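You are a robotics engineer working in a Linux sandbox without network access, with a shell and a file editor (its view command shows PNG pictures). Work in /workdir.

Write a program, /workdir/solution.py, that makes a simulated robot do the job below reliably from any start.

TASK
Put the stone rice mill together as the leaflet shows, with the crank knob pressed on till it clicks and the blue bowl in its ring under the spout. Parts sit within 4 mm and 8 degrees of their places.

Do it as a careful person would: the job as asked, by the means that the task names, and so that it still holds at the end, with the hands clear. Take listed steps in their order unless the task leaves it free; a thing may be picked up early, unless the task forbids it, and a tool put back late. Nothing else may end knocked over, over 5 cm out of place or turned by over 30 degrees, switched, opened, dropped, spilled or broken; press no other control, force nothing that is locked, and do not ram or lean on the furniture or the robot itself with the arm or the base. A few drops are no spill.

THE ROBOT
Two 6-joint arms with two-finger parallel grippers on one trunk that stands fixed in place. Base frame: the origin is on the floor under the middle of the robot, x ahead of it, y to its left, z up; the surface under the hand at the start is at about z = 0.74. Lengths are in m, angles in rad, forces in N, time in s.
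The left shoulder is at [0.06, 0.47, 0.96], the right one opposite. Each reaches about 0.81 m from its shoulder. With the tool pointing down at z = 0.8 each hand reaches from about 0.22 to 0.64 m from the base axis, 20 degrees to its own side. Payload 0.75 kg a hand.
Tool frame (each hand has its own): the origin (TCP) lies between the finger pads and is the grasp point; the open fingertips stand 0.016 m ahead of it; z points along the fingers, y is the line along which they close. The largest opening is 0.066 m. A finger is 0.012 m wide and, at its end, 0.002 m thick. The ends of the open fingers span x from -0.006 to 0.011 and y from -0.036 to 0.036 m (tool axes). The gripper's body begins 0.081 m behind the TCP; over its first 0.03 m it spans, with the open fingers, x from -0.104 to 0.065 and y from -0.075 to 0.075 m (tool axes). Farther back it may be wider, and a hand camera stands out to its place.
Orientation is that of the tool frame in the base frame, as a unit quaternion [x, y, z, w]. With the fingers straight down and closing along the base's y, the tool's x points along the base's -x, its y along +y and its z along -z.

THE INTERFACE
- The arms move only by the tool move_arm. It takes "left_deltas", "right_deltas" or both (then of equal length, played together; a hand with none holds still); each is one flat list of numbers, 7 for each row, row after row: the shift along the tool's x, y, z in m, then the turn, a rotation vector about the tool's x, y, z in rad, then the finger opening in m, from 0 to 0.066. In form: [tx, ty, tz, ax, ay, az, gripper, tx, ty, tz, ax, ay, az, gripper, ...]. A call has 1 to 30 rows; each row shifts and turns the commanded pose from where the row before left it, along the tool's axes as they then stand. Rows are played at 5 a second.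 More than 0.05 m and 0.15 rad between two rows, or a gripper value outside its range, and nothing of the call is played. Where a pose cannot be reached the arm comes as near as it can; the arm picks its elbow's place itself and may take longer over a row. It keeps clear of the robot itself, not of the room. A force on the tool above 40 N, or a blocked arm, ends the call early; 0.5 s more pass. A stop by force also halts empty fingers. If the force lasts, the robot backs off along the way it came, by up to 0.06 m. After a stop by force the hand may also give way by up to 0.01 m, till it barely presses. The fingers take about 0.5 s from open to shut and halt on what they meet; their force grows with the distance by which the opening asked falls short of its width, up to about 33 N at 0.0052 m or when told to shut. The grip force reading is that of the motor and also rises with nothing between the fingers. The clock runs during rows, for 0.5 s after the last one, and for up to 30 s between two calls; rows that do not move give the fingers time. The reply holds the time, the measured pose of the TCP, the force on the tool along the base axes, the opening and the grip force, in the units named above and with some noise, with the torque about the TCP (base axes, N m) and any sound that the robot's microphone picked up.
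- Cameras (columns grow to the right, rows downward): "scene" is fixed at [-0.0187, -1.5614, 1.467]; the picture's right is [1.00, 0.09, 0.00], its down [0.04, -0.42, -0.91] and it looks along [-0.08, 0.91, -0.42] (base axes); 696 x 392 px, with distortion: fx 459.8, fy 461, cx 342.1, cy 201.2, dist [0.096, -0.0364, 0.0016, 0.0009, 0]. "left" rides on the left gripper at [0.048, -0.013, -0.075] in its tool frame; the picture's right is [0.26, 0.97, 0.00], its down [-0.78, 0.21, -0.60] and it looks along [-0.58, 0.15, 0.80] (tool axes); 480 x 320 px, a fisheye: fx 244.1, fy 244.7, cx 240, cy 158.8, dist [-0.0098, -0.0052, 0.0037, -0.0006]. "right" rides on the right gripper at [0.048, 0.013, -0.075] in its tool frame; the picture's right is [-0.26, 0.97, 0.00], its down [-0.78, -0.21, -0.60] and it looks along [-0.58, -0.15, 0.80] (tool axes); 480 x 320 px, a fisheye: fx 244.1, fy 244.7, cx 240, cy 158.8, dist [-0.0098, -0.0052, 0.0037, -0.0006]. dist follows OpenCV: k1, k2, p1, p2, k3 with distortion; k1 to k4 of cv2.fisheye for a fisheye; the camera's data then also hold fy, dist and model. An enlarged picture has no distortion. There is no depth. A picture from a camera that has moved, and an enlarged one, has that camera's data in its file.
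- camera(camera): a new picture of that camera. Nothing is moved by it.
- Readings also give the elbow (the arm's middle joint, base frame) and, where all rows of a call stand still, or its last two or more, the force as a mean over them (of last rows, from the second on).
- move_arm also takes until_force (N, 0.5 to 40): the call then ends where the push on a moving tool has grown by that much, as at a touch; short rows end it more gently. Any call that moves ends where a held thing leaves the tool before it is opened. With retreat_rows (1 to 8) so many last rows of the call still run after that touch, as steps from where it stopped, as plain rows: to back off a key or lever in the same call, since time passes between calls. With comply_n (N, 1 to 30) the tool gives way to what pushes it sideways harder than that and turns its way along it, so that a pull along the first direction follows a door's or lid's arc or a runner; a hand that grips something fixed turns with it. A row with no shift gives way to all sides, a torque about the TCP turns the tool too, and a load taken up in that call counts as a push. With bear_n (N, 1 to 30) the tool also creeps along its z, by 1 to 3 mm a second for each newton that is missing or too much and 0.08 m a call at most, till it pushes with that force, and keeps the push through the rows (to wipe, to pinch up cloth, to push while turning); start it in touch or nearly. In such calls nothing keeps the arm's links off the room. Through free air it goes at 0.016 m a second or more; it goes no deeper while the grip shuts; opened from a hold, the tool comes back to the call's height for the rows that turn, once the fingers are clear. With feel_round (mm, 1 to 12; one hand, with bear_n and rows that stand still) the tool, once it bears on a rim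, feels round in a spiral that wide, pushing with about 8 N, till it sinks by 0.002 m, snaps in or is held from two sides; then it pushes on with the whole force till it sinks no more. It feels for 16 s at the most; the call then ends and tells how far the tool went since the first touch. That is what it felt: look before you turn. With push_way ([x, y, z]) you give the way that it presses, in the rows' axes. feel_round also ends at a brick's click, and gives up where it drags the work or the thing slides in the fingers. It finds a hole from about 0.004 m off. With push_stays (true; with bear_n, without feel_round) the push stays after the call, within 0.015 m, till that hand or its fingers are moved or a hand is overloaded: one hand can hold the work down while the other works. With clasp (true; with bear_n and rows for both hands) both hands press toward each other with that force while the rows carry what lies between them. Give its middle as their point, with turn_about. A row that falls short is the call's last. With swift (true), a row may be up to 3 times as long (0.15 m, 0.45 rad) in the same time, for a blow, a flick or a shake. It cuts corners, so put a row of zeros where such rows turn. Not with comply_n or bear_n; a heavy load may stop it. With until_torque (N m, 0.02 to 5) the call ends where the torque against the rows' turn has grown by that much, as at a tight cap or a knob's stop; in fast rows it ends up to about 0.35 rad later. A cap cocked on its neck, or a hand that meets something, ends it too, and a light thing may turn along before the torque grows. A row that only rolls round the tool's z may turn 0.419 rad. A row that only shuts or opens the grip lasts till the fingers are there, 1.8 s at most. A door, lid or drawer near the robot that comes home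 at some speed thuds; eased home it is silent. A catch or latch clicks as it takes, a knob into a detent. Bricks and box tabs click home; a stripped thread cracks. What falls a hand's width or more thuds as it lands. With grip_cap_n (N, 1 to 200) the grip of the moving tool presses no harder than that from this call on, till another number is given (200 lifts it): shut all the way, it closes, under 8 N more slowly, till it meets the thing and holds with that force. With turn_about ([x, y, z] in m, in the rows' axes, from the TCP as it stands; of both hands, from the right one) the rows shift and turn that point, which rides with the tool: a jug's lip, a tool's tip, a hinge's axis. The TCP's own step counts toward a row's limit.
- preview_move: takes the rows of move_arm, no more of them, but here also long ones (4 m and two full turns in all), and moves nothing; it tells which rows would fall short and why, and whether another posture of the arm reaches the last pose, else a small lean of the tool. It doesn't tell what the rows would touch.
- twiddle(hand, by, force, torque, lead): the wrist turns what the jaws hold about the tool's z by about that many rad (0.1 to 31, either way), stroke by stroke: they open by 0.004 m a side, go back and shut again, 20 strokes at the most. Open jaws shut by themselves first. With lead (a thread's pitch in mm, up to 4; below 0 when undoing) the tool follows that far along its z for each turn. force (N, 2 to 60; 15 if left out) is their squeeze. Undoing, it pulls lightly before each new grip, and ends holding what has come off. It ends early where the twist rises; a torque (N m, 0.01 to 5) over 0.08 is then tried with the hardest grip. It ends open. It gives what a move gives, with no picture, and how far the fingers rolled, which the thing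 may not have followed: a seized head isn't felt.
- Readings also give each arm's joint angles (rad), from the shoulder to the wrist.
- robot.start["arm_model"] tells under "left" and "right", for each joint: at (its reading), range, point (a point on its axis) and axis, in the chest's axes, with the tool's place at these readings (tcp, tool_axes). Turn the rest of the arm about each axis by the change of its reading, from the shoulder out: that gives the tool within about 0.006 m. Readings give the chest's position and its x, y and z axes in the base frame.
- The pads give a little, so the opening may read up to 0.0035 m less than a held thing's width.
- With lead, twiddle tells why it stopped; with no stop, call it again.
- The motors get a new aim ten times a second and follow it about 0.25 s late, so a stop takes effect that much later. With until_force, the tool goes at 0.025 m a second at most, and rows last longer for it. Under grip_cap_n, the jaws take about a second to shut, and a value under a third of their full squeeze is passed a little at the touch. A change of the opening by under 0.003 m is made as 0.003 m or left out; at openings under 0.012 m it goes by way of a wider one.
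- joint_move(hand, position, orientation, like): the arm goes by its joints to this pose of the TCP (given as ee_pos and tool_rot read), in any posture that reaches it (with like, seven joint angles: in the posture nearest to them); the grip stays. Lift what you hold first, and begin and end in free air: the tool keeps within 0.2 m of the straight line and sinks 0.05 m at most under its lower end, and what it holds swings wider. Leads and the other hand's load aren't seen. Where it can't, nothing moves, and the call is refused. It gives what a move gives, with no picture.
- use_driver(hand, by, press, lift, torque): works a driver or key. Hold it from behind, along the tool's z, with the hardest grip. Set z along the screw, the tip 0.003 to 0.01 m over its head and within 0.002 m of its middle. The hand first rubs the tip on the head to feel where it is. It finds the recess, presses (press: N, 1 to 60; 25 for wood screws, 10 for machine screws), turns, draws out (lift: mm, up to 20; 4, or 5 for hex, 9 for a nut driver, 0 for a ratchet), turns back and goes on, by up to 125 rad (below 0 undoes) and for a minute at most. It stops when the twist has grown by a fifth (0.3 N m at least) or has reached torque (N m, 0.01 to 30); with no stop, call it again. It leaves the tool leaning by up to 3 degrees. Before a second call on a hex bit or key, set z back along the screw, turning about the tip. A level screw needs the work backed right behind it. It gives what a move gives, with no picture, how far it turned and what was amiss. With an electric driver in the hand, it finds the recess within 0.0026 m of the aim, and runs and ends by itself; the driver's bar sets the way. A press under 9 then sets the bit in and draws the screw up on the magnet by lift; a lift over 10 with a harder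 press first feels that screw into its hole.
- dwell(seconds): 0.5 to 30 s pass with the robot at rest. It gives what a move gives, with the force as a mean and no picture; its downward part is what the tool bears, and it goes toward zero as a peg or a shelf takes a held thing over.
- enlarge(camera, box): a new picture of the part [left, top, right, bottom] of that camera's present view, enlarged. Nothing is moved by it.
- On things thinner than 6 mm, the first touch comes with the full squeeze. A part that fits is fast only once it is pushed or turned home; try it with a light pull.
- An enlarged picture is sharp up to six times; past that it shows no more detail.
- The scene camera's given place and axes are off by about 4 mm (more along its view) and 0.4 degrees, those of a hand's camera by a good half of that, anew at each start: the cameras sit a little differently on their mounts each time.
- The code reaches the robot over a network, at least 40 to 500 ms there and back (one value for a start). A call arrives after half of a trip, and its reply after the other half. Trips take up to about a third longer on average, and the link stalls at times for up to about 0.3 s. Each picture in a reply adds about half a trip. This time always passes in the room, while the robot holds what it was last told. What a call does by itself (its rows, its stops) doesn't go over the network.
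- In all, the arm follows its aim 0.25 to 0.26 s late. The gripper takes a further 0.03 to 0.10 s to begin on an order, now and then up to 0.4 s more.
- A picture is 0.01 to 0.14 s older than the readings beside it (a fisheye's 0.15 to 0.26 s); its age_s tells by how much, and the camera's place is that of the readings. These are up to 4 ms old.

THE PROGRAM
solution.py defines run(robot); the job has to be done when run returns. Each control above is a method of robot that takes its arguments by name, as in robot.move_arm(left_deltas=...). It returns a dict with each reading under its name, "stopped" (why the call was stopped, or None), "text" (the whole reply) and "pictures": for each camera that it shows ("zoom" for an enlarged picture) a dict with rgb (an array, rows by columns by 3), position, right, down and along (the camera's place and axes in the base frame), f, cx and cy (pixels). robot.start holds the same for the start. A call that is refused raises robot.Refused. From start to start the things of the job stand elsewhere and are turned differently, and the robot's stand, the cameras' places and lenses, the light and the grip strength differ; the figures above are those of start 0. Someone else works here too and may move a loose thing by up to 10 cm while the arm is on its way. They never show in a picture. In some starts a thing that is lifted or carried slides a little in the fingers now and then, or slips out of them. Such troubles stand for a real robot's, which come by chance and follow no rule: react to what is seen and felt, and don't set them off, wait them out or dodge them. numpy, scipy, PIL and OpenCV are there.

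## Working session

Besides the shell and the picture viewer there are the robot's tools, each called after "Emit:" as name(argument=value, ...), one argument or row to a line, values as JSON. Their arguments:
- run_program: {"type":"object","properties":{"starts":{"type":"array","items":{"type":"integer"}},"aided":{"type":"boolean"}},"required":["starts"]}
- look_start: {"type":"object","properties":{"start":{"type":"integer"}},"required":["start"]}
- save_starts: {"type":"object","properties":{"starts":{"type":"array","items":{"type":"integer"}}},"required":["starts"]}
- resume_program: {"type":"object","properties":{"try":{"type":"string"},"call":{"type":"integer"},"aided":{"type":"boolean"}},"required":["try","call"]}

Start 0 reads:
time: 0.0
left_ee_pos: [0.2882, 0.0123, 1.0399]
left_tool_rot: [0.003, 1.0, 0.008, -0.003]
left_ft_force: [-0.8, -0.7, 0.7]
left_moment: [-0.01, 0.05, 0.0]
left_gripper_width: 0.066
left_finger_force: 0.0
left_joint angles: [1.108, 0.623, 0.0, 0.71, 0.0, 1.826, 1.103]
left_elbow: [0.1599, 0.2701, 1.169]
right_ee_pos: [0.311, -0.2798, 1.0974]
right_tool_rot: [-0.001, 1.0, -0.004, -0.005]
right_ft_force: [0.0, -0.8, -0.2]
right_moment: [0.01, 0.04, -0.02]
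right_gripper_width: 0.066
right_finger_force: 0.1
right_joint angles: [0.649, -0.133, 0.0, 1.597, -0.002, 1.691, 0.648]
right_elbow: [0.0749, -0.4581, 1.265]
chest position: [0.0001, 0.0001, 0.9601]
chest axes: [[1.0, 0.0, 0.0], [0.0, 1.0, 0.0], [0.0, 0.0, 1.0]]
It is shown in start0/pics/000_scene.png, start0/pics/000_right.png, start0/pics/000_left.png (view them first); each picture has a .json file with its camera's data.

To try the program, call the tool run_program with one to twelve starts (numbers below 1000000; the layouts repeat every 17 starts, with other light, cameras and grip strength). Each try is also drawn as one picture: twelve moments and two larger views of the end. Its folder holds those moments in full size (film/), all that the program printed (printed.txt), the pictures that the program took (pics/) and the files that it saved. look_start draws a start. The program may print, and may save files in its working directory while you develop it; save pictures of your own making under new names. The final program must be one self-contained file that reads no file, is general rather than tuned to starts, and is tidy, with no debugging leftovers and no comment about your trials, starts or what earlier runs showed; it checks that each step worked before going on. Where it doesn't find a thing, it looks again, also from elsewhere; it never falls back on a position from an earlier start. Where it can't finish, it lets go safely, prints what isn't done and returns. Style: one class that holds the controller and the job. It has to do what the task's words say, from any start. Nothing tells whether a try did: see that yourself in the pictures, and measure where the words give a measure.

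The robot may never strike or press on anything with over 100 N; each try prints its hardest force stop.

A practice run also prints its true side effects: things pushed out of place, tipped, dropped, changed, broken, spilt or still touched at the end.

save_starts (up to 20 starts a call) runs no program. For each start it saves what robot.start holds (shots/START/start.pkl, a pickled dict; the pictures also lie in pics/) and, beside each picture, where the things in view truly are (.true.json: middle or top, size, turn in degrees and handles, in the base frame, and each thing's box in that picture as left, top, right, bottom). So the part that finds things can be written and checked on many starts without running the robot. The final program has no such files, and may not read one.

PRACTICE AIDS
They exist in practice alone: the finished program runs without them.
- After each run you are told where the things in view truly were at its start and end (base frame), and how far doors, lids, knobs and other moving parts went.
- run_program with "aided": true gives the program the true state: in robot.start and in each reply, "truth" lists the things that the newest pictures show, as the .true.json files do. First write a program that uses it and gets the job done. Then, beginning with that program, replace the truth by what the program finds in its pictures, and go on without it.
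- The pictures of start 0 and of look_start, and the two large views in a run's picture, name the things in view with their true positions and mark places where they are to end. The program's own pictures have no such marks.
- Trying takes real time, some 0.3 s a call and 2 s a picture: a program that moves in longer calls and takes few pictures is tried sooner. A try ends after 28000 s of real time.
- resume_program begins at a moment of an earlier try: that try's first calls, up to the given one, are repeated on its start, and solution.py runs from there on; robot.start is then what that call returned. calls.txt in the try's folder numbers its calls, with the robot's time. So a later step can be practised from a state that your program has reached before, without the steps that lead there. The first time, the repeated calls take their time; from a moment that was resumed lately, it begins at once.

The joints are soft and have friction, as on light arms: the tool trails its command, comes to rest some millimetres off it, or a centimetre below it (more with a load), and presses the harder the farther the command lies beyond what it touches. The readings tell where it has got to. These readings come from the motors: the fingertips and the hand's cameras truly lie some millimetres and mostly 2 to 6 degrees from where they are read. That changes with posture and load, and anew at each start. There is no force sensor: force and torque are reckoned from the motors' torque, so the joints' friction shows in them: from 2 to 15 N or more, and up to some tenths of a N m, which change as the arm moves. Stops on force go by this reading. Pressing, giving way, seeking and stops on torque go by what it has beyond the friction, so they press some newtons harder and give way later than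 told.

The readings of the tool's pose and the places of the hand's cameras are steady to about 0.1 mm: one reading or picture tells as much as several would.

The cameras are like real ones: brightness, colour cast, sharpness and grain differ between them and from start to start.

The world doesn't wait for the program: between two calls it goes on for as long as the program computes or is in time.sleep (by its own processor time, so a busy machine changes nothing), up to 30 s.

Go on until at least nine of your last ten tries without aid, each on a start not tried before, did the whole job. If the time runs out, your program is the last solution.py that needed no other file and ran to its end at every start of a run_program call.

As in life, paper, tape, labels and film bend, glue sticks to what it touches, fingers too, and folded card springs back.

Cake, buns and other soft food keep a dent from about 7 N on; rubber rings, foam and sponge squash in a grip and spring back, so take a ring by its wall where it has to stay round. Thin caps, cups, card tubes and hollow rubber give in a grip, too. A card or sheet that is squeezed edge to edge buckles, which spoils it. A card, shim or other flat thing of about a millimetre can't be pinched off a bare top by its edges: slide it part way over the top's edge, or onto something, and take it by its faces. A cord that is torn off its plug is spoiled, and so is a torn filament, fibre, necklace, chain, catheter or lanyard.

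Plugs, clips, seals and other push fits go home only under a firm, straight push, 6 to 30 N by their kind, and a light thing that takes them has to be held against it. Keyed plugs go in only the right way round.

```bash
cd /workdir; ls -laR . | head -50; cat start0/pics/*.json; nproc; free -g; python3 -V; python3 -c "import cv2, scipy, numpy; print(cv2.__version__, scipy.__version__, numpy.__version__)"; pip list 2>/dev/null
```

```text
.:
total 16
drwxr-xr-x  4 agent agent 4096 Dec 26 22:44 .
drwxr-xr-x 22 root  root  4096 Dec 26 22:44 ..
drwxr-xr-x  2 agent agent 4096 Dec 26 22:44 pics
drwxr-xr-x  3 agent agent 4096 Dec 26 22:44 start0

./pics:
total 8
drwxr-xr-x 2 agent agent 4096 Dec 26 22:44 .
drwxr-xr-x 4 agent agent 4096 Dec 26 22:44 ..

./start0:
total 12
drwxr-xr-x 3 agent agent 4096 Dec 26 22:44 .
drwxr-xr-x 4 agent agent 4096 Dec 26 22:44 ..
drwxr-xr-x 2 agent agent 4096 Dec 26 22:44 pics

./start0/pics:
total 864
drwxr-xr-x 2 agent agent   4096 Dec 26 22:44 .
drwxr-xr-x 3 agent agent   4096 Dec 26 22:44 ..
-rw-r--r-- 1 agent agent    277 Jan  1  1970 000_left.json
-rw-r--r-- 1 agent agent 224400 Jan  1  1970 000_left.png
-rw-r--r-- 1 agent agent    279 Jan  1  1970 000_right.json
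-rw-r--r-- 1 agent agent 234049 Jan  1  1970 000_right.png
-rw-r--r-- 1 agent agent    274 Jan  1  1970 000_scene.json
-rw-r--r-- 1 agent agent 399249 Jan  1  1970 000_scene.png
{"position": [0.2403, -0.0001, 1.1156], "right": [-0.2515, 0.9677, 0.0178], "down": [0.7804, 0.1918, 0.5952], "along": [0.5726, 0.1636, -0.8034], "f": 244.1, "cx": 240.0, "cy": 158.8, "fy": 244.7, "dist": [-0.0098, -0.0052, 0.0037, -0.0006], "model": "fisheye", "age_s": 0.183}{"position": [0.2653, -0.2662, 1.1725], "right": [0.2548, 0.9669, -0.0098], "down": [0.7807, -0.1997, 0.5921], "along": [0.5706, -0.1586, -0.8058], "f": 244.1, "cx": 240.0, "cy": 158.8, "fy": 244.7, "dist": [-0.0098, -0.0052, 0.0037, -0.0006], "model": "fisheye", "age_s": 0.238}{"position": [-0.0187, -1.5614, 1.467], "right": [0.9963, 0.0863, 0.0], "down": [0.036, -0.4159, -0.9087], "along": [-0.0784, 0.9053, -0.4175], "f": 459.8, "cx": 342.1, "cy": 201.2, "fy": 461.0, "dist": [0.096, -0.0364, 0.0016, 0.0009, 0], "model": "radial", "age_s": 0.101}2
               total        used        free      shared  buff/cache   available
Mem:               3           0           3           0           0           3
Swap:              0           0           0
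Python 3.13.15
4.12.0 1.16.1 2.3.5
```

View /workdir/start0/pics/000_scene.png

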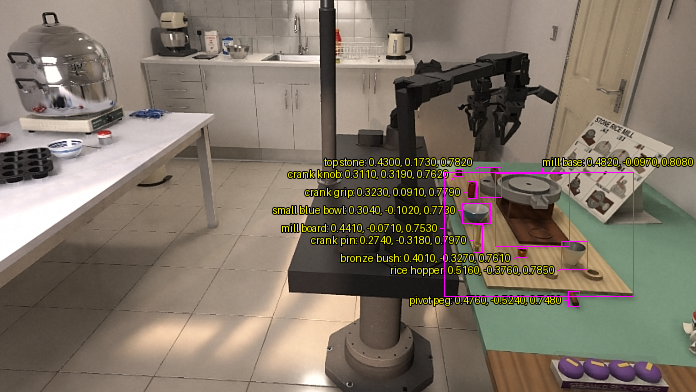

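View /workdir/start0/pics/000_right.png

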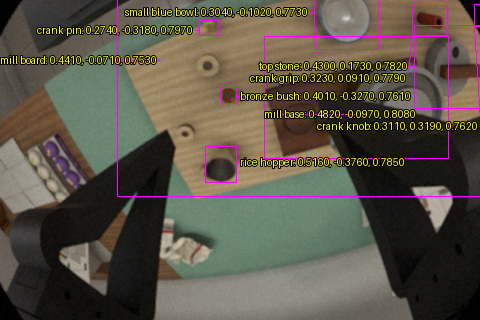

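View /workdir/start0/pics/000_left.png

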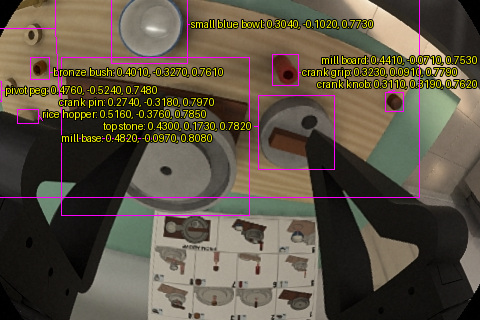

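Emit:
save_starts(
  starts=[0,1,2,3,4,5,6,7,8,9,10,11,12,13,14,15,16],
)

```text
shots/0: start.pkl, pics/000_scene.true.json, pics/000_right.true.json, pics/000_left.true.json
shots/1: start.pkl, pics/000_scene.true.json, pics/000_right.true.json, pics/000_left.true.json
shots/2: start.pkl, pics/000_scene.true.json, pics/000_right.true.json, pics/000_left.true.json
shots/3: start.pkl, pics/000_scene.true.json, pics/000_right.true.json, pics/000_left.true.json
shots/4: start.pkl, pics/000_scene.true.json, pics/000_right.true.json, pics/000_left.true.json
shots/5: start.pkl, pics/000_scene.true.json, pics/000_right.true.json, pics/000_left.true.json
shots/6: start.pkl, pics/000_scene.true.json, pics/000_right.true.json, pics/000_left.true.json
shots/7: start.pkl, pics/000_scene.true.json, pics/000_right.true.json, pics/000_left.true.json
shots/8: start.pkl, pics/000_scene.true.json, pics/000_right.true.json, pics/000_left.true.json
shots/9: start.pkl, pics/000_scene.true.json, pics/000_right.true.json, pics/000_left.true.json
shots/10: start.pkl, pics/000_scene.true.json, pics/000_right.true.json, pics/000_left.true.json
shots/11: start.pkl, pics/000_scene.true.json, pics/000_right.true.json, pics/000_left.true.json
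shots/12: start.pkl, pics/000_scene.true.json, pics/000_right.true.json, pics/000_left.true.json
shots/13: start.pkl, pics/000_scene.true.json, pics/000_right.true.json, pics/000_left.true.json
shots/14: start.pkl, pics/000_scene.true.json, pics/000_right.true.json, pics/000_left.true.json
shots/15: start.pkl, pics/000_scene.true.json, pics/000_right.true.json, pics/000_left.true.json
shots/16: start.pkl, pics/000_scene.true.json, pics/000_right.true.json, pics/000_left.true.json
```

```bash
cd /workdir; ls -R shots | head -30; ls pics | head; cat shots/0/pics/*.true.json 2>/dev/null | head -200
```

```text
shots:
0
1
10
11
12
13
14
15
16
2
3
4
5
6
7
8
9

shots/0:
pics
start.pkl

shots/0/pics:
000_left.json
000_left.png
000_left.true.json
000_right.json
000_right.png
000_right.true.json
{"time_s": 0.0, "things": [{"name": "mill base", "centre": [0.482, -0.097, 0.808], "size": [0.325, 0.2, 0.112], "yaw": -89.0, "tilt": 0, "foot_top_z": [0.752, 0.864], "box": [61, 57, 249, 215]}, {"name": "pivot peg", "centre": [0.476, -0.524, 0.748], "size": [0.016, 0.016, 0.046], "yaw": -7.0, "tilt": 90, "foot_top_z": [0.737, 0.759], "box": [-17, 81, 1, 101]}, {"name": "bronze bush", "centre": [0.401, -0.327, 0.761], "size": [0.025, 0.025, 0.018], "yaw": -45.0, "tilt": 0, "foot_top_z": [0.752, 0.77], "box": [30, 57, 49, 79]}, {"name": "top stone", "centre": [0.43, 0.173, 0.782], "size": [0.163, 0.128, 0.06], "yaw": 87.0, "tilt": 0, "foot_top_z": [0.752, 0.812], "box": [258, 95, 334, 169]}, {"name": "crank pin", "centre": [0.274, -0.318, 0.797], "size": [0.024, 0.024, 0.091], "yaw": 160.0, "tilt": 0, "foot_top_z": [0.752, 0.843], "box": [-1, -20, 55, 28]}, {"name": "crank grip", "centre": [0.323, 0.091, 0.779], "size": [0.026, 0.026, 0.055], "yaw": -126.0, "tilt": 0, "foot_top_z": [0.752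, 0.807], "box": [272, 54, 298, 85]}, {"name": "rice hopper", "centre": [0.516, -0.376, 0.785], "size": [0.058, 0.058, 0.066], "yaw": 49.0, "tilt": 0, "foot_top_z": [0.752, 0.818], "box": [17, 109, 38, 123]}, {"name": "small blue bowl", "centre": [0.304, -0.102, 0.773], "size": [0.09, 0.09, 0.043], "yaw": -178.0, "tilt": 0, "foot_top_z": [0.752, 0.795], "box": [111, -12, 187, 63]}, {"name": "crank knob", "centre": [0.311, 0.319, 0.762], "size": [0.027, 0.027, 0.021], "yaw": 133.0, "tilt": 0, "foot_top_z": [0.752, 0.773], "box": [385, 92, 403, 111]}, {"name": "mill board", "centre": [0.441, -0.071, 0.753], "size": [0.84, 0.36, 0.026], "yaw": -89.0, "tilt": 0, "foot_top_z": [0.74, 0.766], "box": [-32, -49, 419, 197]}]}{"time_s": 0.0, "things": [{"name": "mill base", "centre": [0.482, -0.097, 0.808], "size": [0.325, 0.2, 0.112], "yaw": -89.0, "tilt": 0, "foot_top_z": [0.752, 0.864], "box": [264, 36, 448, 158]}, {"name": "pivot peg", "centre": [0.476, -0.524, 0.748], "size": [0.016, 0.016, 0.046], "yaw": -7.0, "tilt": 90, "foot_top_z": [0.737, 0.759]}, {"name": "bronze bush", "centre": [0.401, -0.327, 0.761], "size": [0.025, 0.025, 0.018], "yaw": -45.0, "tilt": 0, "foot_top_z": [0.752, 0.77], "box": [221, 87, 236, 103]}, {"name": "top stone", "centre": [0.43, 0.173, 0.782], "size": [0.163, 0.128, 0.06], "yaw": 87.0, "tilt": 0, "foot_top_z": [0.752, 0.812], "box": [414, 25, 492, 108]}, {"name": "crank pin", "centre": [0.274, -0.318, 0.797], "size": [0.024, 0.024, 0.091], "yaw": 160.0, "tilt": 0, "foot_top_z": [0.752, 0.843], "box": [199, 20, 218, 35]}, {"name": "crank grip", "centre": [0.323, 0.091, 0.779], "size": [0.026, 0.026, 0.055], "yaw": -126.0, "tilt": 0, "foot_top_z": [0.752, 0.807], "box": [412, 5, 447, 35]}, {"name": "rice hopper", "centre": [0.516, -0.376, 0.785],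 "size": [0.058, 0.058, 0.066], "yaw": 49.0, "tilt": 0, "foot_top_z": [0.752, 0.818], "box": [205, 146, 236, 182]}, {"name": "small blue bowl", "centre": [0.304, -0.102, 0.773], "size": [0.09, 0.09, 0.043], "yaw": -178.0, "tilt": 0, "foot_top_z": [0.752, 0.795], "box": [314, -16, 378, 49]}, {"name": "crank knob", "centre": [0.311, 0.319, 0.762], "size": [0.027, 0.027, 0.021], "yaw": 133.0, "tilt": 0, "foot_top_z": [0.752, 0.773], "box": [474, 4, 491, 26]}, {"name": "mill board", "centre": [0.441, -0.071, 0.753], "size": [0.84, 0.36, 0.026], "yaw": -89.0, "tilt": 0, "foot_top_z": [0.74, 0.766], "box": [117, -71, 512, 196]}]}{"time_s": 0.0, "things": [{"name": "mill base", "centre": [0.482, -0.097, 0.808], "size": [0.325, 0.2, 0.112], "yaw": -89.0, "tilt": 0, "foot_top_z": [0.752, 0.864], "box": [495, 173, 569, 246]}, {"name": "pivot peg", "centre": [0.476, -0.524, 0.748], "size": [0.016, 0.016, 0.046], "yaw": -7.0, "tilt": 90, "foot_top_z": [0.737, 0.759], "box": [568, 291, 579, 306]}, {"name": "bronze bush", "centre": [0.401, -0.327, 0.761], "size": [0.025, 0.025, 0.018], "yaw": -45.0, "tilt": 0, "foot_top_z": [0.752, 0.77], "box": [517, 248, 527, 257]}, {"name": "top stone", "centre": [0.43, 0.173, 0.782], "size": [0.163, 0.128, 0.06], "yaw": 87.0, "tilt": 0, "foot_top_z": [0.752, 0.812], "box": [479, 167, 501, 197]}, {"name": "crank pin", "centre": [0.274, -0.318, 0.797], "size": [0.024, 0.024, 0.091], "yaw": 160.0, "tilt": 0, "foot_top_z": [0.752, 0.843], "box": [473, 224, 482, 252]}, {"name": "crank grip", "centre": [0.323, 0.091, 0.779], "size": [0.026, 0.026, 0.055], "yaw": -126.0, "tilt": 0, "foot_top_z": [0.752, 0.807], "box": [467, 181, 476, 198]}, {"name": "rice hopper", "centre": [0.516, -0.376, 0.785], "size": [0.058, 0.058, 0.066], "yaw": 49.0, "tilt": 0, "foot_top_z":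 [0.752, 0.818], "box": [561, 241, 587, 269]}, {"name": "small blue bowl", "centre": [0.304, -0.102, 0.773], "size": [0.09, 0.09, 0.043], "yaw": -178.0, "tilt": 0, "foot_top_z": [0.752, 0.795], "box": [462, 203, 490, 223]}, {"name": "crank knob", "centre": [0.311, 0.319, 0.762], "size": [0.027, 0.027, 0.021], "yaw": 133.0, "tilt": 0, "foot_top_z": [0.752, 0.773], "box": [455, 169, 463, 176]}, {"name": "mill board", "centre": [0.441, -0.071, 0.753], "size": [0.84, 0.36, 0.026], "yaw": -89.0, "tilt": 0, "foot_top_z": [0.74, 0.766], "box": [444, 172, 633, 296]}]}
```

```bash
cd /workdir; cat > show_truth.py <<'E'
import json,sys
for s in range(17):
    d={}
    for c in ['scene','left','right']:
        for t in json.load(open(f'shots/{s}/pics/000_{c}.true.json'))['things']:
            d[t['name']]=t
    print('start',s)
    for n,t in d.items():
        print('  %-16s'%n,t['centre'],t['size'],t['yaw'],t['tilt'],t['foot_top_z'],{k:v for k,v in t.items() if k not in('name','centre','size','yaw','tilt','foot_top_z','box')})
E
python3 show_truth.py; python3 -c "
import pickle
d=pickle.load(open('shots/0/start.pkl','rb'))
for k,v in d.items():
    if k!='pictures': print(k,v)
for k,v in d['pictures'].items(): print(k,{a:(b if a!='rgb' else b.shape) for a,b in v.items()})
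"
```

```text
start 0
  mill base        [0.482, -0.097, 0.808] [0.325, 0.2, 0.112] -89.0 0 [0.752, 0.864] {}
  pivot peg        [0.476, -0.524, 0.748] [0.016, 0.016, 0.046] -7.0 90 [0.737, 0.759] {}
  bronze bush      [0.401, -0.327, 0.761] [0.025, 0.025, 0.018] -45.0 0 [0.752, 0.77] {}
  top stone        [0.43, 0.173, 0.782] [0.163, 0.128, 0.06] 87.0 0 [0.752, 0.812] {}
  crank pin        [0.274, -0.318, 0.797] [0.024, 0.024, 0.091] 160.0 0 [0.752, 0.843] {}
  crank grip       [0.323, 0.091, 0.779] [0.026, 0.026, 0.055] -126.0 0 [0.752, 0.807] {}
  rice hopper      [0.516, -0.376, 0.785] [0.058, 0.058, 0.066] 49.0 0 [0.752, 0.818] {}
  small blue bowl  [0.304, -0.102, 0.773] [0.09, 0.09, 0.043] -178.0 0 [0.752, 0.795] {}
  crank knob       [0.311, 0.319, 0.762] [0.027, 0.027, 0.021] 133.0 0 [0.752, 0.773] {}
  mill board       [0.441, -0.071, 0.753] [0.84, 0.36, 0.026] -89.0 0 [0.74, 0.766] {}
start 1
  mill base        [0.487, -0.098, 0.808] [0.325, 0.2, 0.112] -91.0 0 [0.752, 0.864] {}
  pivot peg        [0.289, -0.532, 0.748] [0.016, 0.016, 0.046] -174.0 90 [0.737, 0.759] {}
  bronze bush      [0.455, -0.376, 0.761] [0.025, 0.025, 0.018] -82.0 0 [0.752, 0.77] {}
  top stone        [0.498, 0.247, 0.782] [0.163, 0.128, 0.06] 74.0 0 [0.752, 0.812] {}
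  crank pin        [0.268, -0.451, 0.797] [0.024, 0.024, 0.091] 9.0 0 [0.752, 0.843] {}
  crank grip       [0.38, 0.11, 0.779] [0.026, 0.026, 0.055] 147.0 0 [0.752, 0.807] {}
  rice hopper      [0.605, -0.324, 0.785] [0.058, 0.058, 0.066] 81.0 0 [0.752, 0.818] {}
  small blue bowl  [0.309, -0.052, 0.773] [0.09, 0.09, 0.043] -179.0 0 [0.752, 0.795] {}
  crank knob       [0.358, 0.279, 0.762] [0.027, 0.027, 0.021] -154.0 0 [0.752, 0.773] {}
  mill board       [0.448, -0.07, 0.753] [0.84, 0.36, 0.026] -91.0 0 [0.74, 0.766] {}
start 2
  mill base        [0.525, 0.074, 0.808] [0.325, 0.2, 0.112] -164.0 0 [0.752, 0.864] {}
  pivot peg        [0.562, -0.365, 0.748] [0.016, 0.016, 0.046] 178.0 90 [0.737, 0.759] {}
  bronze bush      [0.478, -0.249, 0.761] [0.025, 0.025, 0.018] -91.0 0 [0.752, 0.77] {}
  top stone        [0.657, 0.38, 0.782] [0.163, 0.128, 0.06] 63.0 0 [0.752, 0.812] {}
  crank pin        [0.363, -0.3, 0.785] [0.024, 0.024, 0.091] -140.0 0 [0.74, 0.831] {}
  crank grip       [0.497, 0.267, 0.779] [0.026, 0.026, 0.055] -14.0 0 [0.752, 0.807] {}
  rice hopper      [0.698, -0.18, 0.785] [0.058, 0.058, 0.066] -126.0 0 [0.752, 0.818] {}
  small blue bowl  [0.396, -0.168, 0.774] [0.09, 0.09, 0.043] -103.0 1 [0.752, 0.796] {}
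  crank knob       [0.49, 0.457, 0.762] [0.027, 0.027, 0.021] -13.0 0 [0.752, 0.773] {}
  mill board       [0.551, 0.078, 0.753] [0.84, 0.36, 0.026] -90.0 0 [0.74, 0.766] {}
start 3
  mill base        [0.534, -0.09, 0.808] [0.325, 0.2, 0.112] -92.0 0 [0.752, 0.864] {}
  pivot peg        [0.491, -0.275, 0.775] [0.016, 0.016, 0.046] -26.0 0 [0.752, 0.798] {}
  bronze bush      [0.401, -0.402, 0.761] [0.025, 0.025, 0.018] -110.0 0 [0.752, 0.77] {}
  top stone        [0.499, 0.164, 0.782] [0.163, 0.128, 0.06] -11.0 0 [0.752, 0.812] {}
  crank pin        [0.429, -0.295, 0.797] [0.024, 0.024, 0.091] -77.0 0 [0.752, 0.843] {}
  crank grip       [0.351, 0.154, 0.779] [0.026, 0.026, 0.055] 26.0 0 [0.752, 0.807] {}
  rice hopper      [0.578, -0.344, 0.785] [0.058, 0.058, 0.066] -124.0 0 [0.752, 0.818] {}
  small blue bowl  [0.342, -0.172, 0.773] [0.09, 0.09, 0.043] -121.0 0 [0.752, 0.795] {}
  crank knob       [0.332, 0.227, 0.762] [0.027, 0.027, 0.021] -29.0 0 [0.752, 0.773] {}
  mill board       [0.495, -0.061, 0.753] [0.84, 0.36, 0.026] -92.0 0 [0.74, 0.766] {}
start 4
  mill base        [0.492, 0.074, 0.808] [0.325, 0.2, 0.112] -91.0 0 [0.752, 0.864] {}
  pivot peg        [0.366, -0.223, 0.775] [0.016, 0.016, 0.046] 30.0 0 [0.752, 0.798] {}
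  bronze bush      [0.299, -0.254, 0.761] [0.025, 0.025, 0.018] 115.0 0 [0.752, 0.77] {}
  top stone        [0.546, 0.342, 0.782] [0.163, 0.128, 0.06] -83.0 0 [0.752, 0.812] {}
  crank pin        [0.376, -0.279, 0.797] [0.024, 0.024, 0.091] 21.0 0 [0.752, 0.843] {}
  crank grip       [0.322, 0.176, 0.779] [0.026, 0.026, 0.055] 125.0 0 [0.752, 0.807] {}
  rice hopper      [0.659, -0.24, 0.761] [0.058, 0.058, 0.066] 86.0 73 [0.721, 0.801] {}
  small blue bowl  [0.323, -0.001, 0.773] [0.09, 0.09, 0.043] 96.0 0 [0.752, 0.795] {}
  crank knob       [0.303, 0.113, 0.762] [0.027, 0.027, 0.021] -76.0 0 [0.752, 0.773] {}
  mill board       [0.452, 0.103, 0.753] [0.84, 0.36, 0.026] -91.0 0 [0.74, 0.766] {}
start 5
  mill base        [0.54, -0.031, 0.808] [0.325, 0.2, 0.112] -89.0 0 [0.752, 0.864] {}
  pivot peg        [0.374, -0.383, 0.775] [0.016, 0.016, 0.046] 169.0 0 [0.752, 0.798] {}
  bronze bush      [0.444, -0.448, 0.753] [0.025, 0.025, 0.018] 0.0 90 [0.735, 0.77] {}
  top stone        [0.587, 0.281, 0.782] [0.163, 0.128, 0.06] -32.0 0 [0.752, 0.812] {}
  crank pin        [0.429, -0.24, 0.797] [0.024, 0.024, 0.091] 19.0 0 [0.752, 0.843] {}
  crank grip       [0.355, 0.255, 0.779] [0.026, 0.026, 0.055] 15.0 0 [0.752, 0.807] {}
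  rice hopper      [0.56, -0.368, 0.785] [0.058, 0.058, 0.066] 117.0 0 [0.752, 0.818] {}
  small blue bowl  [0.339, -0.065, 0.773] [0.09, 0.09, 0.043] 115.0 0 [0.752, 0.795] {}
  crank knob       [0.327, 0.128, 0.762] [0.027, 0.027, 0.021] -54.0 0 [0.752, 0.773] {}
  mill board       [0.5, -0.004, 0.753] [0.84, 0.36, 0.026] -89.0 0 [0.74, 0.766] {}
start 6
  mill base        [0.533, 0.054, 0.808] [0.325, 0.2, 0.112] -89.0 0 [0.752, 0.864] {}
  pivot peg        [0.349, 0.104, 0.775] [0.016, 0.016, 0.046] 2.0 0 [0.752, 0.798] {}
  bronze bush      [0.543, -0.186, 0.761] [0.025, 0.025, 0.018] 163.0 0 [0.752, 0.77] {}
  top stone        [0.562, 0.378, 0.782] [0.163, 0.128, 0.06] -98.0 0 [0.752, 0.812] {}
  crank pin        [0.417, -0.325, 0.797] [0.024, 0.024, 0.091] -3.0 0 [0.752, 0.843] {}
  crank grip       [0.423, 0.376, 0.779] [0.026, 0.026, 0.055] 95.0 0 [0.752, 0.807] {}
  rice hopper      [0.692, -0.184, 0.773] [0.058, 0.058, 0.066] 109.0 0 [0.74, 0.806] {}
  small blue bowl  [0.337, 0.005, 0.773] [0.09, 0.09, 0.043] -2.0 0 [0.752, 0.795] {}
  crank knob       [0.429, 0.435, 0.762] [0.027, 0.027, 0.021] -15.0 0 [0.752, 0.773] {}
  mill board       [0.492, 0.08, 0.753] [0.84, 0.36, 0.026] -89.0 0 [0.74, 0.766] {}
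start 7
  mill base        [0.586, 0.006, 0.808] [0.325, 0.2, 0.112] -93.0 0 [0.752, 0.864] {}
  pivot peg        [0.389, -0.24, 0.775] [0.016, 0.016, 0.046] -138.0 0 [0.752, 0.798] {}
  bronze bush      [0.588, -0.386, 0.761] [0.025, 0.025, 0.018] -54.0 0 [0.752, 0.77] {}
  top stone        [0.638, 0.265, 0.782] [0.163, 0.128, 0.06] 167.0 0 [0.752, 0.812] {}
  crank pin        [0.422, -0.387, 0.785] [0.024, 0.024, 0.091] 12.0 0 [0.74, 0.831] {}
  crank grip       [0.46, 0.185, 0.779] [0.026, 0.026, 0.055] 20.0 0 [0.752, 0.807] {}
  rice hopper      [0.663, -0.26, 0.785] [0.058, 0.058, 0.066] -167.0 0 [0.752, 0.818] {}
  small blue bowl  [0.393, -0.101, 0.773] [0.09, 0.09, 0.043] 146.0 0 [0.752, 0.795] {}
  crank knob       [0.472, 0.358, 0.762] [0.027, 0.027, 0.021] -93.0 0 [0.752, 0.773] {}
  mill board       [0.548, 0.036, 0.753] [0.84, 0.36, 0.026] -93.0 0 [0.74, 0.766] {}
start 8
  mill base        [0.541, -0.149, 0.808] [0.325, 0.2, 0.112] -90.0 0 [0.752, 0.864] {}
  pivot peg        [0.544, -0.527, 0.775] [0.016, 0.016, 0.046] -76.0 0 [0.752, 0.798] {}
  bronze bush      [0.511, -0.342, 0.761] [0.025, 0.025, 0.018] 60.0 0 [0.752, 0.77] {}
  top stone        [0.503, 0.164, 0.782] [0.163, 0.128, 0.06] 101.0 0 [0.752, 0.812] {}
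  crank pin        [0.331, -0.367, 0.797] [0.024, 0.024, 0.091] 113.0 0 [0.752, 0.843] {}
  crank grip       [0.354, -0.029, 0.779] [0.026, 0.026, 0.055] -155.0 0 [0.752, 0.807] {}
  rice hopper      [0.645, -0.484, 0.785] [0.058, 0.058, 0.066] 20.0 0 [0.752, 0.818] {}
  small blue bowl  [0.326, -0.27, 0.773] [0.09, 0.09, 0.043] 89.0 0 [0.752, 0.795] {}
  crank knob       [0.35, 0.22, 0.762] [0.027, 0.027, 0.021] -59.0 0 [0.752, 0.773] {}
  mill board       [0.501, -0.122, 0.753] [0.84, 0.36, 0.026] -90.0 0 [0.74, 0.766] {}
start 9
  mill base        [0.559, 0.139, 0.808] [0.325, 0.2, 0.112] -3.0 0 [0.752, 0.864] {}
  pivot peg        [0.39, -0.274, 0.748] [0.016, 0.016, 0.046] -1.0 90 [0.737, 0.759] {}
  bronze bush      [0.399, -0.123, 0.761] [0.025, 0.025, 0.018] 27.0 0 [0.752, 0.77] {}
  top stone        [0.543, 0.427, 0.782] [0.163, 0.128, 0.06] 165.0 0 [0.752, 0.812] {}
  crank pin        [0.586, -0.233, 0.797] [0.024, 0.024, 0.091] -7.0 0 [0.752, 0.843] {}
  crank grip       [0.398, 0.361, 0.779] [0.026, 0.026, 0.055] 179.0 0 [0.752, 0.807] {}
  rice hopper      [0.633, -0.141, 0.785] [0.058, 0.058, 0.066] -35.0 0 [0.752, 0.818] {}
  small blue bowl  [0.315, -0.118, 0.773] [0.09, 0.09, 0.043] 2.0 0 [0.752, 0.795] {}
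  crank knob       [0.316, 0.256, 0.762] [0.027, 0.027, 0.021] -169.0 0 [0.752, 0.773] {}
  mill board       [0.484, 0.181, 0.753] [0.84, 0.36, 0.026] -89.0 0 [0.74, 0.766] {}
start 10
  mill base        [0.491, -0.099, 0.808] [0.325, 0.2, 0.112] -90.0 0 [0.752, 0.864] {}
  pivot peg        [0.492, -0.459, 0.775] [0.016, 0.016, 0.046] -36.0 0 [0.752, 0.798] {}
  bronze bush      [0.402, -0.388, 0.761] [0.025, 0.025, 0.018] 126.0 0 [0.752, 0.77] {}
  top stone        [0.497, 0.211, 0.782] [0.163, 0.128, 0.06] 45.0 0 [0.752, 0.812] {}
  crank pin        [0.453, -0.391, 0.797] [0.024, 0.024, 0.091] -86.0 0 [0.752, 0.843] {}
  crank grip       [0.295, 0.057, 0.779] [0.026, 0.026, 0.055] 0.0 0 [0.752, 0.807] {}
  rice hopper      [0.663, -0.427, 0.761] [0.058, 0.058, 0.066] -92.0 74 [0.721, 0.802] {}
  small blue bowl  [0.309, -0.217, 0.773] [0.09, 0.09, 0.043] -177.0 0 [0.752, 0.795] {}
  crank knob       [0.284, 0.227, 0.762] [0.027, 0.027, 0.021] -82.0 0 [0.752, 0.773] {}
  mill board       [0.451, -0.072, 0.753] [0.84, 0.36, 0.026] -90.0 0 [0.74, 0.766] {}
start 11
  mill base        [0.492, -0.187, 0.808] [0.325, 0.2, 0.112] -88.0 0 [0.752, 0.864] {}
  pivot peg        [0.244, -0.352, 0.748] [0.016, 0.016, 0.046] -76.0 90 [0.738, 0.757] {}
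  bronze bush      [0.493, -0.471, 0.761] [0.025, 0.025, 0.018] 15.0 0 [0.752, 0.77] {}
  top stone        [0.483, 0.109, 0.782] [0.163, 0.128, 0.06] -70.0 0 [0.752, 0.812] {}
  crank pin        [0.395, -0.49, 0.797] [0.024, 0.024, 0.091] -46.0 0 [0.752, 0.843] {}
  crank grip       [0.318, 0.107, 0.779] [0.026, 0.026, 0.055] 85.0 0 [0.752, 0.807] {}
  rice hopper      [0.658, -0.275, 0.773] [0.058, 0.058, 0.066] -97.0 0 [0.74, 0.806] {}
  small blue bowl  [0.475, -0.569, 0.773] [0.09, 0.09, 0.043] -4.0 1 [0.751, 0.796] {}
  crank knob       [0.286, 0.24, 0.762] [0.027, 0.027, 0.021] 22.0 0 [0.752, 0.773] {}
  mill board       [0.452, -0.16, 0.753] [0.84, 0.36, 0.026] -88.0 0 [0.74, 0.766] {}
start 12
  mill base        [0.544, -0.107, 0.808] [0.325, 0.2, 0.112] -90.0 0 [0.752, 0.864] {}
  pivot peg        [0.521, -0.371, 0.775] [0.016, 0.016, 0.046] 101.0 0 [0.752, 0.798] {}
  bronze bush      [0.394, -0.113, 0.761] [0.025, 0.025, 0.018] 50.0 0 [0.752, 0.77] {}
  top stone        [0.579, 0.213, 0.782] [0.163, 0.128, 0.06] -34.0 0 [0.752, 0.812] {}
  crank pin        [0.327, -0.363, 0.797] [0.024, 0.024, 0.091] 124.0 0 [0.752, 0.843] {}
  crank grip       [0.424, 0.116, 0.779] [0.026, 0.026, 0.055] 86.0 0 [0.752, 0.807] {}
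  rice hopper      [0.677, -0.343, 0.785] [0.058, 0.058, 0.066] 106.0 0 [0.752, 0.818] {}
  small blue bowl  [0.353, -0.25, 0.773] [0.09, 0.09, 0.043] 126.0 0 [0.752, 0.795] {}
  crank knob       [0.437, 0.241, 0.762] [0.027, 0.027, 0.021] 150.0 0 [0.752, 0.773] {}
  mill board       [0.504, -0.079, 0.753] [0.84, 0.36, 0.026] -90.0 0 [0.74, 0.766] {}
start 13
  mill base        [0.541, 0.001, 0.808] [0.325, 0.2, 0.112] -90.0 0 [0.752, 0.864] {}
  pivot peg        [0.377, -0.421, 0.748] [0.016, 0.016, 0.046] -175.0 90 [0.737, 0.759] {}
  bronze bush      [0.46, -0.361, 0.761] [0.025, 0.025, 0.018] 28.0 0 [0.752, 0.77] {}
  top stone        [0.507, 0.321, 0.782] [0.163, 0.128, 0.06] -76.0 0 [0.752, 0.812] {}
  crank pin        [0.469, -0.293, 0.797] [0.024, 0.024, 0.091] 65.0 0 [0.752, 0.843] {}
  crank grip       [0.406, 0.192, 0.779] [0.026, 0.026, 0.055] -109.0 0 [0.752, 0.807] {}
  rice hopper      [0.701, -0.304, 0.773] [0.058, 0.058, 0.066] -114.0 0 [0.74, 0.806] {}
  small blue bowl  [0.324, 0.05, 0.773] [0.09, 0.09, 0.043] -146.0 0 [0.752, 0.795] {}
  crank knob       [0.328, 0.38, 0.762] [0.027, 0.027, 0.021] -33.0 0 [0.752, 0.773] {}
  mill board       [0.501, 0.028, 0.753] [0.84, 0.36, 0.026] -90.0 0 [0.74, 0.766] {}
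start 14
  mill base        [0.591, 0.001, 0.808] [0.325, 0.2, 0.112] -90.0 0 [0.752, 0.864] {}
  pivot peg        [0.395, -0.364, 0.775] [0.016, 0.016, 0.046] -23.0 0 [0.752, 0.798] {}
  bronze bush      [0.391, -0.126, 0.761] [0.025, 0.025, 0.018] 107.0 0 [0.752, 0.77] {}
  top stone        [0.612, 0.316, 0.782] [0.163, 0.128, 0.06] -75.0 0 [0.752, 0.812] {}
  crank pin        [0.568, -0.23, 0.797] [0.024, 0.024, 0.091] 180.0 0 [0.752, 0.843] {}
  crank grip       [0.488, 0.213, 0.779] [0.026, 0.026, 0.055] 42.0 0 [0.752, 0.807] {}
  rice hopper      [0.729, -0.29, 0.785] [0.058, 0.058, 0.066] -84.0 0 [0.752, 0.818] {}
  small blue bowl  [0.393, -0.022, 0.773] [0.09, 0.09, 0.043] 131.0 0 [0.752, 0.795] {}
  crank knob       [0.46, 0.341, 0.762] [0.027, 0.027, 0.021] 100.0 0 [0.752, 0.773] {}
  mill board       [0.551, 0.028, 0.753] [0.84, 0.36, 0.026] -90.0 0 [0.74, 0.766] {}
start 15
  mill base        [0.496, 0.222, 0.808] [0.325, 0.2, 0.112] -89.0 0 [0.752, 0.864] {}
  pivot peg        [0.294, -0.199, 0.748] [0.016, 0.016, 0.046] -179.0 90 [0.737, 0.759] {}
  bronze bush      [0.354, -0.058, 0.761] [0.025, 0.025, 0.018] 178.0 0 [0.752, 0.77] {}
  top stone        [0.538, 0.52, 0.782] [0.163, 0.128, 0.06] -128.0 0 [0.752, 0.812] {}
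  crank pin        [0.295, 0.072, 0.797] [0.024, 0.024, 0.091] 132.0 0 [0.752, 0.843] {}
  crank grip       [0.391, 0.505, 0.779] [0.026, 0.026, 0.055] 57.0 0 [0.752, 0.807] {}
  rice hopper      [0.578, 0.006, 0.785] [0.058, 0.058, 0.066] 31.0 0 [0.752, 0.818] {}
  small blue bowl  [0.325, 0.195, 0.773] [0.09, 0.09, 0.043] 67.0 0 [0.752, 0.795] {}
  crank knob       [0.236, 0.298, 0.75] [0.027, 0.027, 0.021] -32.0 180 [0.74, 0.761] {}
  mill board       [0.456, 0.248, 0.753] [0.84, 0.36, 0.026] -89.0 0 [0.74, 0.766] {}
start 16
  mill base        [0.546, -0.073, 0.808] [0.325, 0.2, 0.112] -89.0 0 [0.752, 0.864] {}
  pivot peg        [0.538, -0.348, 0.775] [0.016, 0.016, 0.046] 172.0 0 [0.752, 0.798] {}
  bronze bush      [0.492, -0.304, 0.761] [0.025, 0.025, 0.018] -12.0 0 [0.752, 0.77] {}
  top stone        [0.566, 0.244, 0.782] [0.163, 0.128, 0.06] -28.0 0 [0.752, 0.812] {}
  crank pin        [0.366, -0.412, 0.797] [0.024, 0.024, 0.091] -8.0 0 [0.752, 0.843] {}
  crank grip       [0.417, 0.216, 0.779] [0.026, 0.026, 0.055] 101.0 0 [0.752, 0.807] {}
  rice hopper      [0.715, -0.294, 0.773] [0.058, 0.058, 0.066] 26.0 0 [0.74, 0.806] {}
  small blue bowl  [0.371, -0.274, 0.773] [0.09, 0.09, 0.043] 16.0 0 [0.752, 0.795] {}
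  crank knob       [0.403, 0.332, 0.762] [0.027, 0.027, 0.021] 54.0 0 [0.752, 0.773] {}
  mill board       [0.506, -0.047, 0.753] [0.84, 0.36, 0.026] -89.0 0 [0.74, 0.766] {}
stopped None
text time: 0.0
left_ee_pos: [0.2882, 0.0123, 1.0399]
left_tool_rot: [0.003, 1.0, 0.008, -0.003]
left_ft_force: [-0.8, -0.7, 0.7]
left_moment: [-0.01, 0.05, 0.0]
left_gripper_width: 0.066
left_finger_force: 0.0
left_joint angles: [1.108, 0.623, 0.0, 0.71, 0.0, 1.826, 1.103]
left_elbow: [0.1599, 0.2701, 1.169]
right_ee_pos: [0.311, -0.2798, 1.0974]
right_tool_rot: [-0.001, 1.0, -0.004, -0.005]
right_ft_force: [0.0, -0.8, -0.2]
right_moment: [0.01, 0.04, -0.02]
right_gripper_width: 0.066
right_finger_force: 0.1
right_joint angles: [0.649, -0.133, 0.0, 1.597, -0.002, 1.691, 0.648]
right_elbow: [0.0749, -0.4581, 1.265]
chest position: [0.0001, 0.0001, 0.9601]
chest axes: [[1.0, 0.0, 0.0], [0.0, 1.0, 0.0], [0.0, 0.0, 1.0]]
time 0.0
left_ee_pos [0.2882, 0.0123, 1.0399]
left_tool_rot [0.003, 1.0, 0.008, -0.003]
left_ft_force [-0.8, -0.7, 0.7]
left_moment [-0.01, 0.05, 0.0]
left_gripper_width 0.066
left_finger_force 0.0
left_joint angles [1.108, 0.623, 0.0, 0.71, 0.0, 1.826, 1.103]
left_elbow [0.1599, 0.2701, 1.169]
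right_ee_pos [0.311, -0.2798, 1.0974]
right_tool_rot [-0.001, 1.0, -0.004, -0.005]
right_ft_force [0.0, -0.8, -0.2]
right_moment [0.01, 0.04, -0.02]
right_gripper_width 0.066
right_finger_force 0.1
right_joint angles [0.649, -0.133, 0.0, 1.597, -0.002, 1.691, 0.648]
right_elbow [0.0749, -0.4581, 1.265]
chest position [0.0001, 0.0001, 0.9601]
chest axes [[1.0, 0.0, 0.0], [0.0, 1.0, 0.0], [0.0, 0.0, 1.0]]
arm_model {'left': {'at': [1.10881, 0.62273, 0.0, 0.7107, 0.0, 1.82596, 1.10322], 'range': [[-3.05433, 3.05433], [-1.81514, 1.22173], [0.0, 0.0], [0.03491, 3.10669], [-3.05433, 3.05433], [-1.8326, 2.19911], [-3.05433, 3.05433]], 'point': [[0.06, 0.47, -0.0481], [0.06, 0.47, 0.0], [0.06, 0.47, 0.0], [0.1596, 0.2701, 0.2089], [0.2462, 0.096, 0.256], [0.2895, 0.009, 0.2795], [0.2887, 0.0107, 0.1747]], 'axis': [[0.0, 0.0, -1.0], [0.8951, 0.4458, 0.0], [0.0, 0.0, 0.0], [0.8951, 0.4458, 0.0], [-0.4333, 0.8701, -0.235], [0.8951, 0.4458, 0.0], [0.008, -0.0161, 0.9998]], 'slides': [False, False, False, False, False, False, False], 'tcp': [0.288, 0.0123, 0.0797], 'tool_axes': [[-1.0, 0.0048, 0.0073], [0.0049, 0.9999, 0.0161], [-0.0072, 0.0161, -0.9998]]}, 'right': {'at': [0.64961, -0.13265, 0.0, 1.59645, -0.00087, 1.69105, 0.64769], 'range': [[-3.05433, 3.05433], [-1.81514, 1.22173], [0.0, 0.0], [0.03491, 3.10669], [-3.05433, 3.05433], [-1.8326, 2.19911], [-3.05433, 3.05433]], 'point': [[0.06, -0.47, -0.048], [0.06, -0.47, 0.0], [0.06, -0.47, 0.0], [0.0754, -0.4583, 0.3052], [0.2338, -0.338, 0.3266], [0.3129, -0.2779, 0.3373], [0.3119, -0.2788, 0.2325]], 'axis': [[0.0, 0.0, 1.0], [-0.6049, 0.7963, 0.0], [0.0, 0.0, 0.0], [-0.6049, 0.7963, 0.0], [0.7917, 0.6015, 0.1067], [-0.6049, 0.7963, -0.0009], [-0.01, -0.0088, -0.9999]], 'slides': [False, False, False, False, False, False, False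], 'tcp': [0.311, -0.2796, 0.1375], 'tool_axes': [[-1.0, -0.0011, 0.0092], [-0.0011, 1.0, -0.0088], [-0.0092, -0.0088, -0.9999]]}}
scene {'position': array([-0.0187, -1.5614,  1.467 ]), 'right': array([0.9963, 0.0863, 0.    ]), 'down': array([ 0.036 , -0.4159, -0.9087]), 'along': array([-0.0784,  0.9053, -0.4175]), 'f': 459.8, 'cx': 342.1, 'cy': 201.2, 'fy': 461.0, 'dist': array([ 0.096 , -0.0364,  0.0016,  0.0009,  0.    ]), 'model': 'radial', 'age_s': 0.101, 'rgb': (392, 696, 3)}
right {'position': array([ 0.2653, -0.2662,  1.1725]), 'right': array([ 0.2548,  0.9669, -0.0098]), 'down': array([ 0.7807, -0.1997,  0.5921]), 'along': array([ 0.5706, -0.1586, -0.8058]), 'f': 244.1, 'cx': 240.0, 'cy': 158.8, 'fy': 244.7, 'dist': array([-0.0098, -0.0052,  0.0037, -0.0006]), 'model': 'fisheye', 'age_s': 0.238, 'rgb': (320, 480, 3)}
left {'position': array([ 2.4030e-01, -1.0000e-04,  1.1156e+00]), 'right': array([-0.2515,  0.9677,  0.0178]), 'down': array([0.7804, 0.1918, 0.5952]), 'along': array([ 0.5726,  0.1636, -0.8034]), 'f': 244.1, 'cx': 240.0, 'cy': 158.8, 'fy': 244.7, 'dist': array([-0.0098, -0.0052,  0.0037, -0.0006]), 'model': 'fisheye', 'age_s': 0.183, 'rgb': (320, 480, 3)}
```

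```bash
cd /workdir; python3 -c "
from PIL import Image
for k,ss in enumerate([range(0,6),range(6,12),range(12,17)]):
    W=Image.new('RGB',(696*2,392*3))
    for i,s in enumerate(ss):
        W.paste(Image.open(f'shots/{s}/pics/000_scene.png'),(696*(i%2),392*(i//2)))
    W.save(f'/tmp/sc{k}.png')
"
```

```text
(no output)
```

View /tmp/sc0.png

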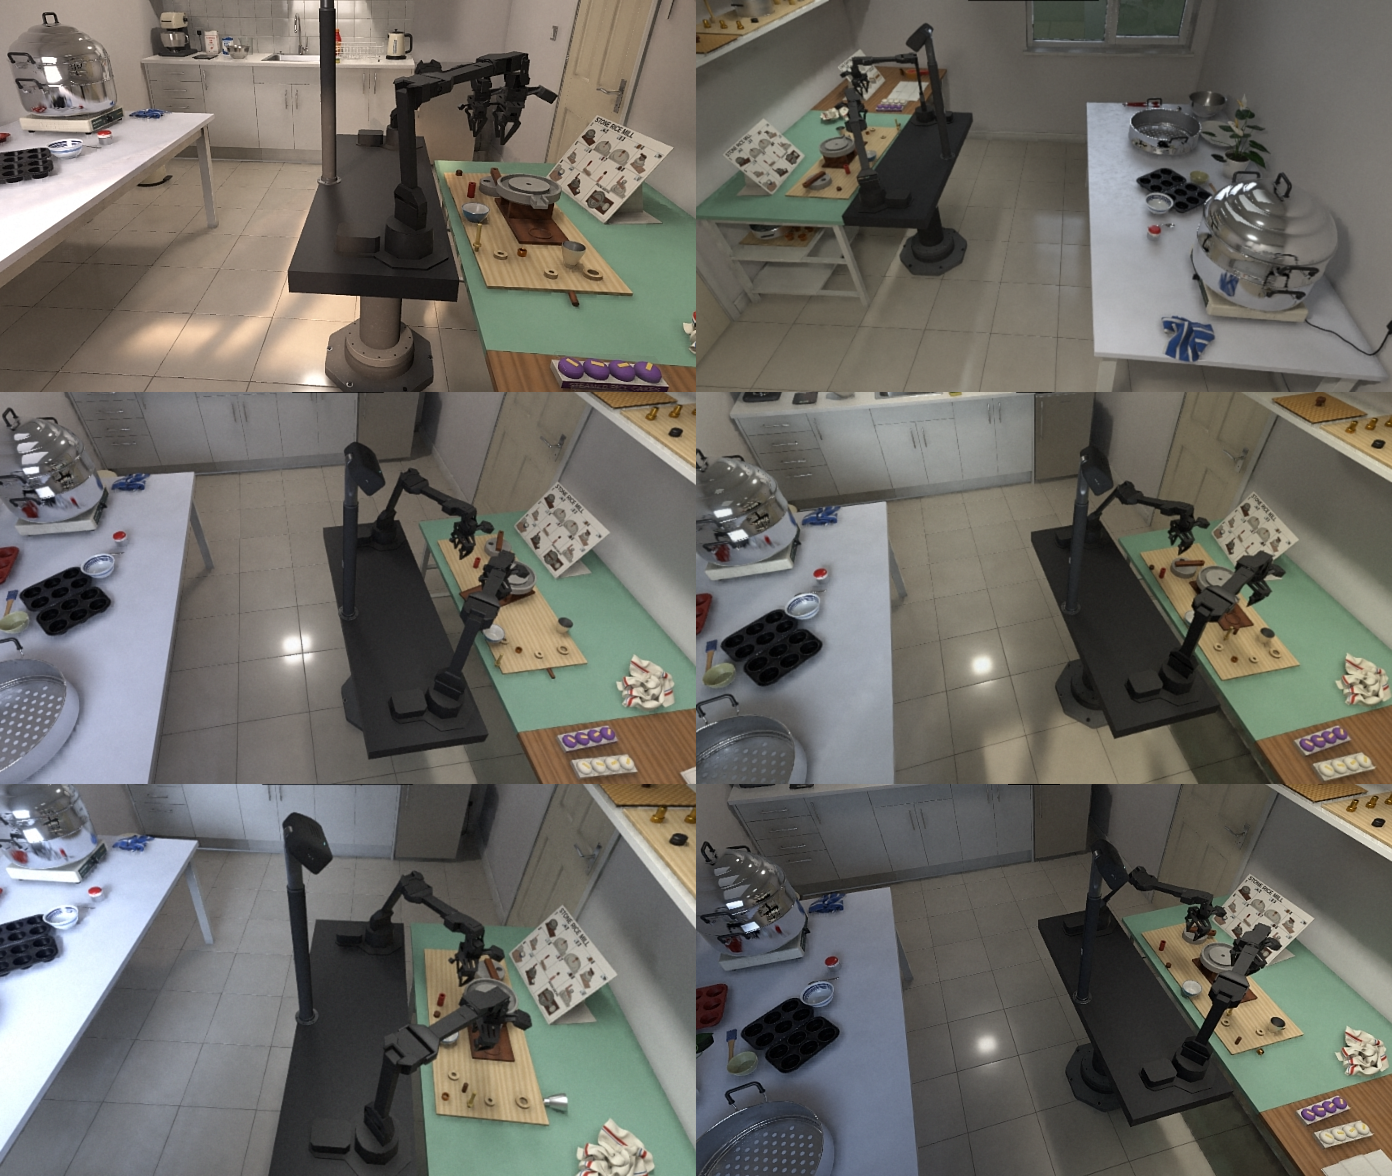

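```bash
cd /workdir; cat > solution.py <<'E'
import numpy as np
from PIL import Image
def run(robot):
    print([a for a in dir(robot) if not a.startswith('_')])
    for n,(c,b) in enumerate([('scene',[545,110,680,230]),('scene',[440,160,640,310]),('left',[140,205,325,320]),('left',[90,80,250,220]),('left',[250,40,410,180]),('right',[160,10,300,190])]):
        r=robot.enlarge(camera=c,box=b)
        print(r['text'])
        p=r['pictures']['zoom']
        print({k:(v if k!='rgb' else v.shape) for k,v in p.items()})
        Image.fromarray(p['rgb']).save(f'z{n}.png')
E
```

```text
(no output)
```

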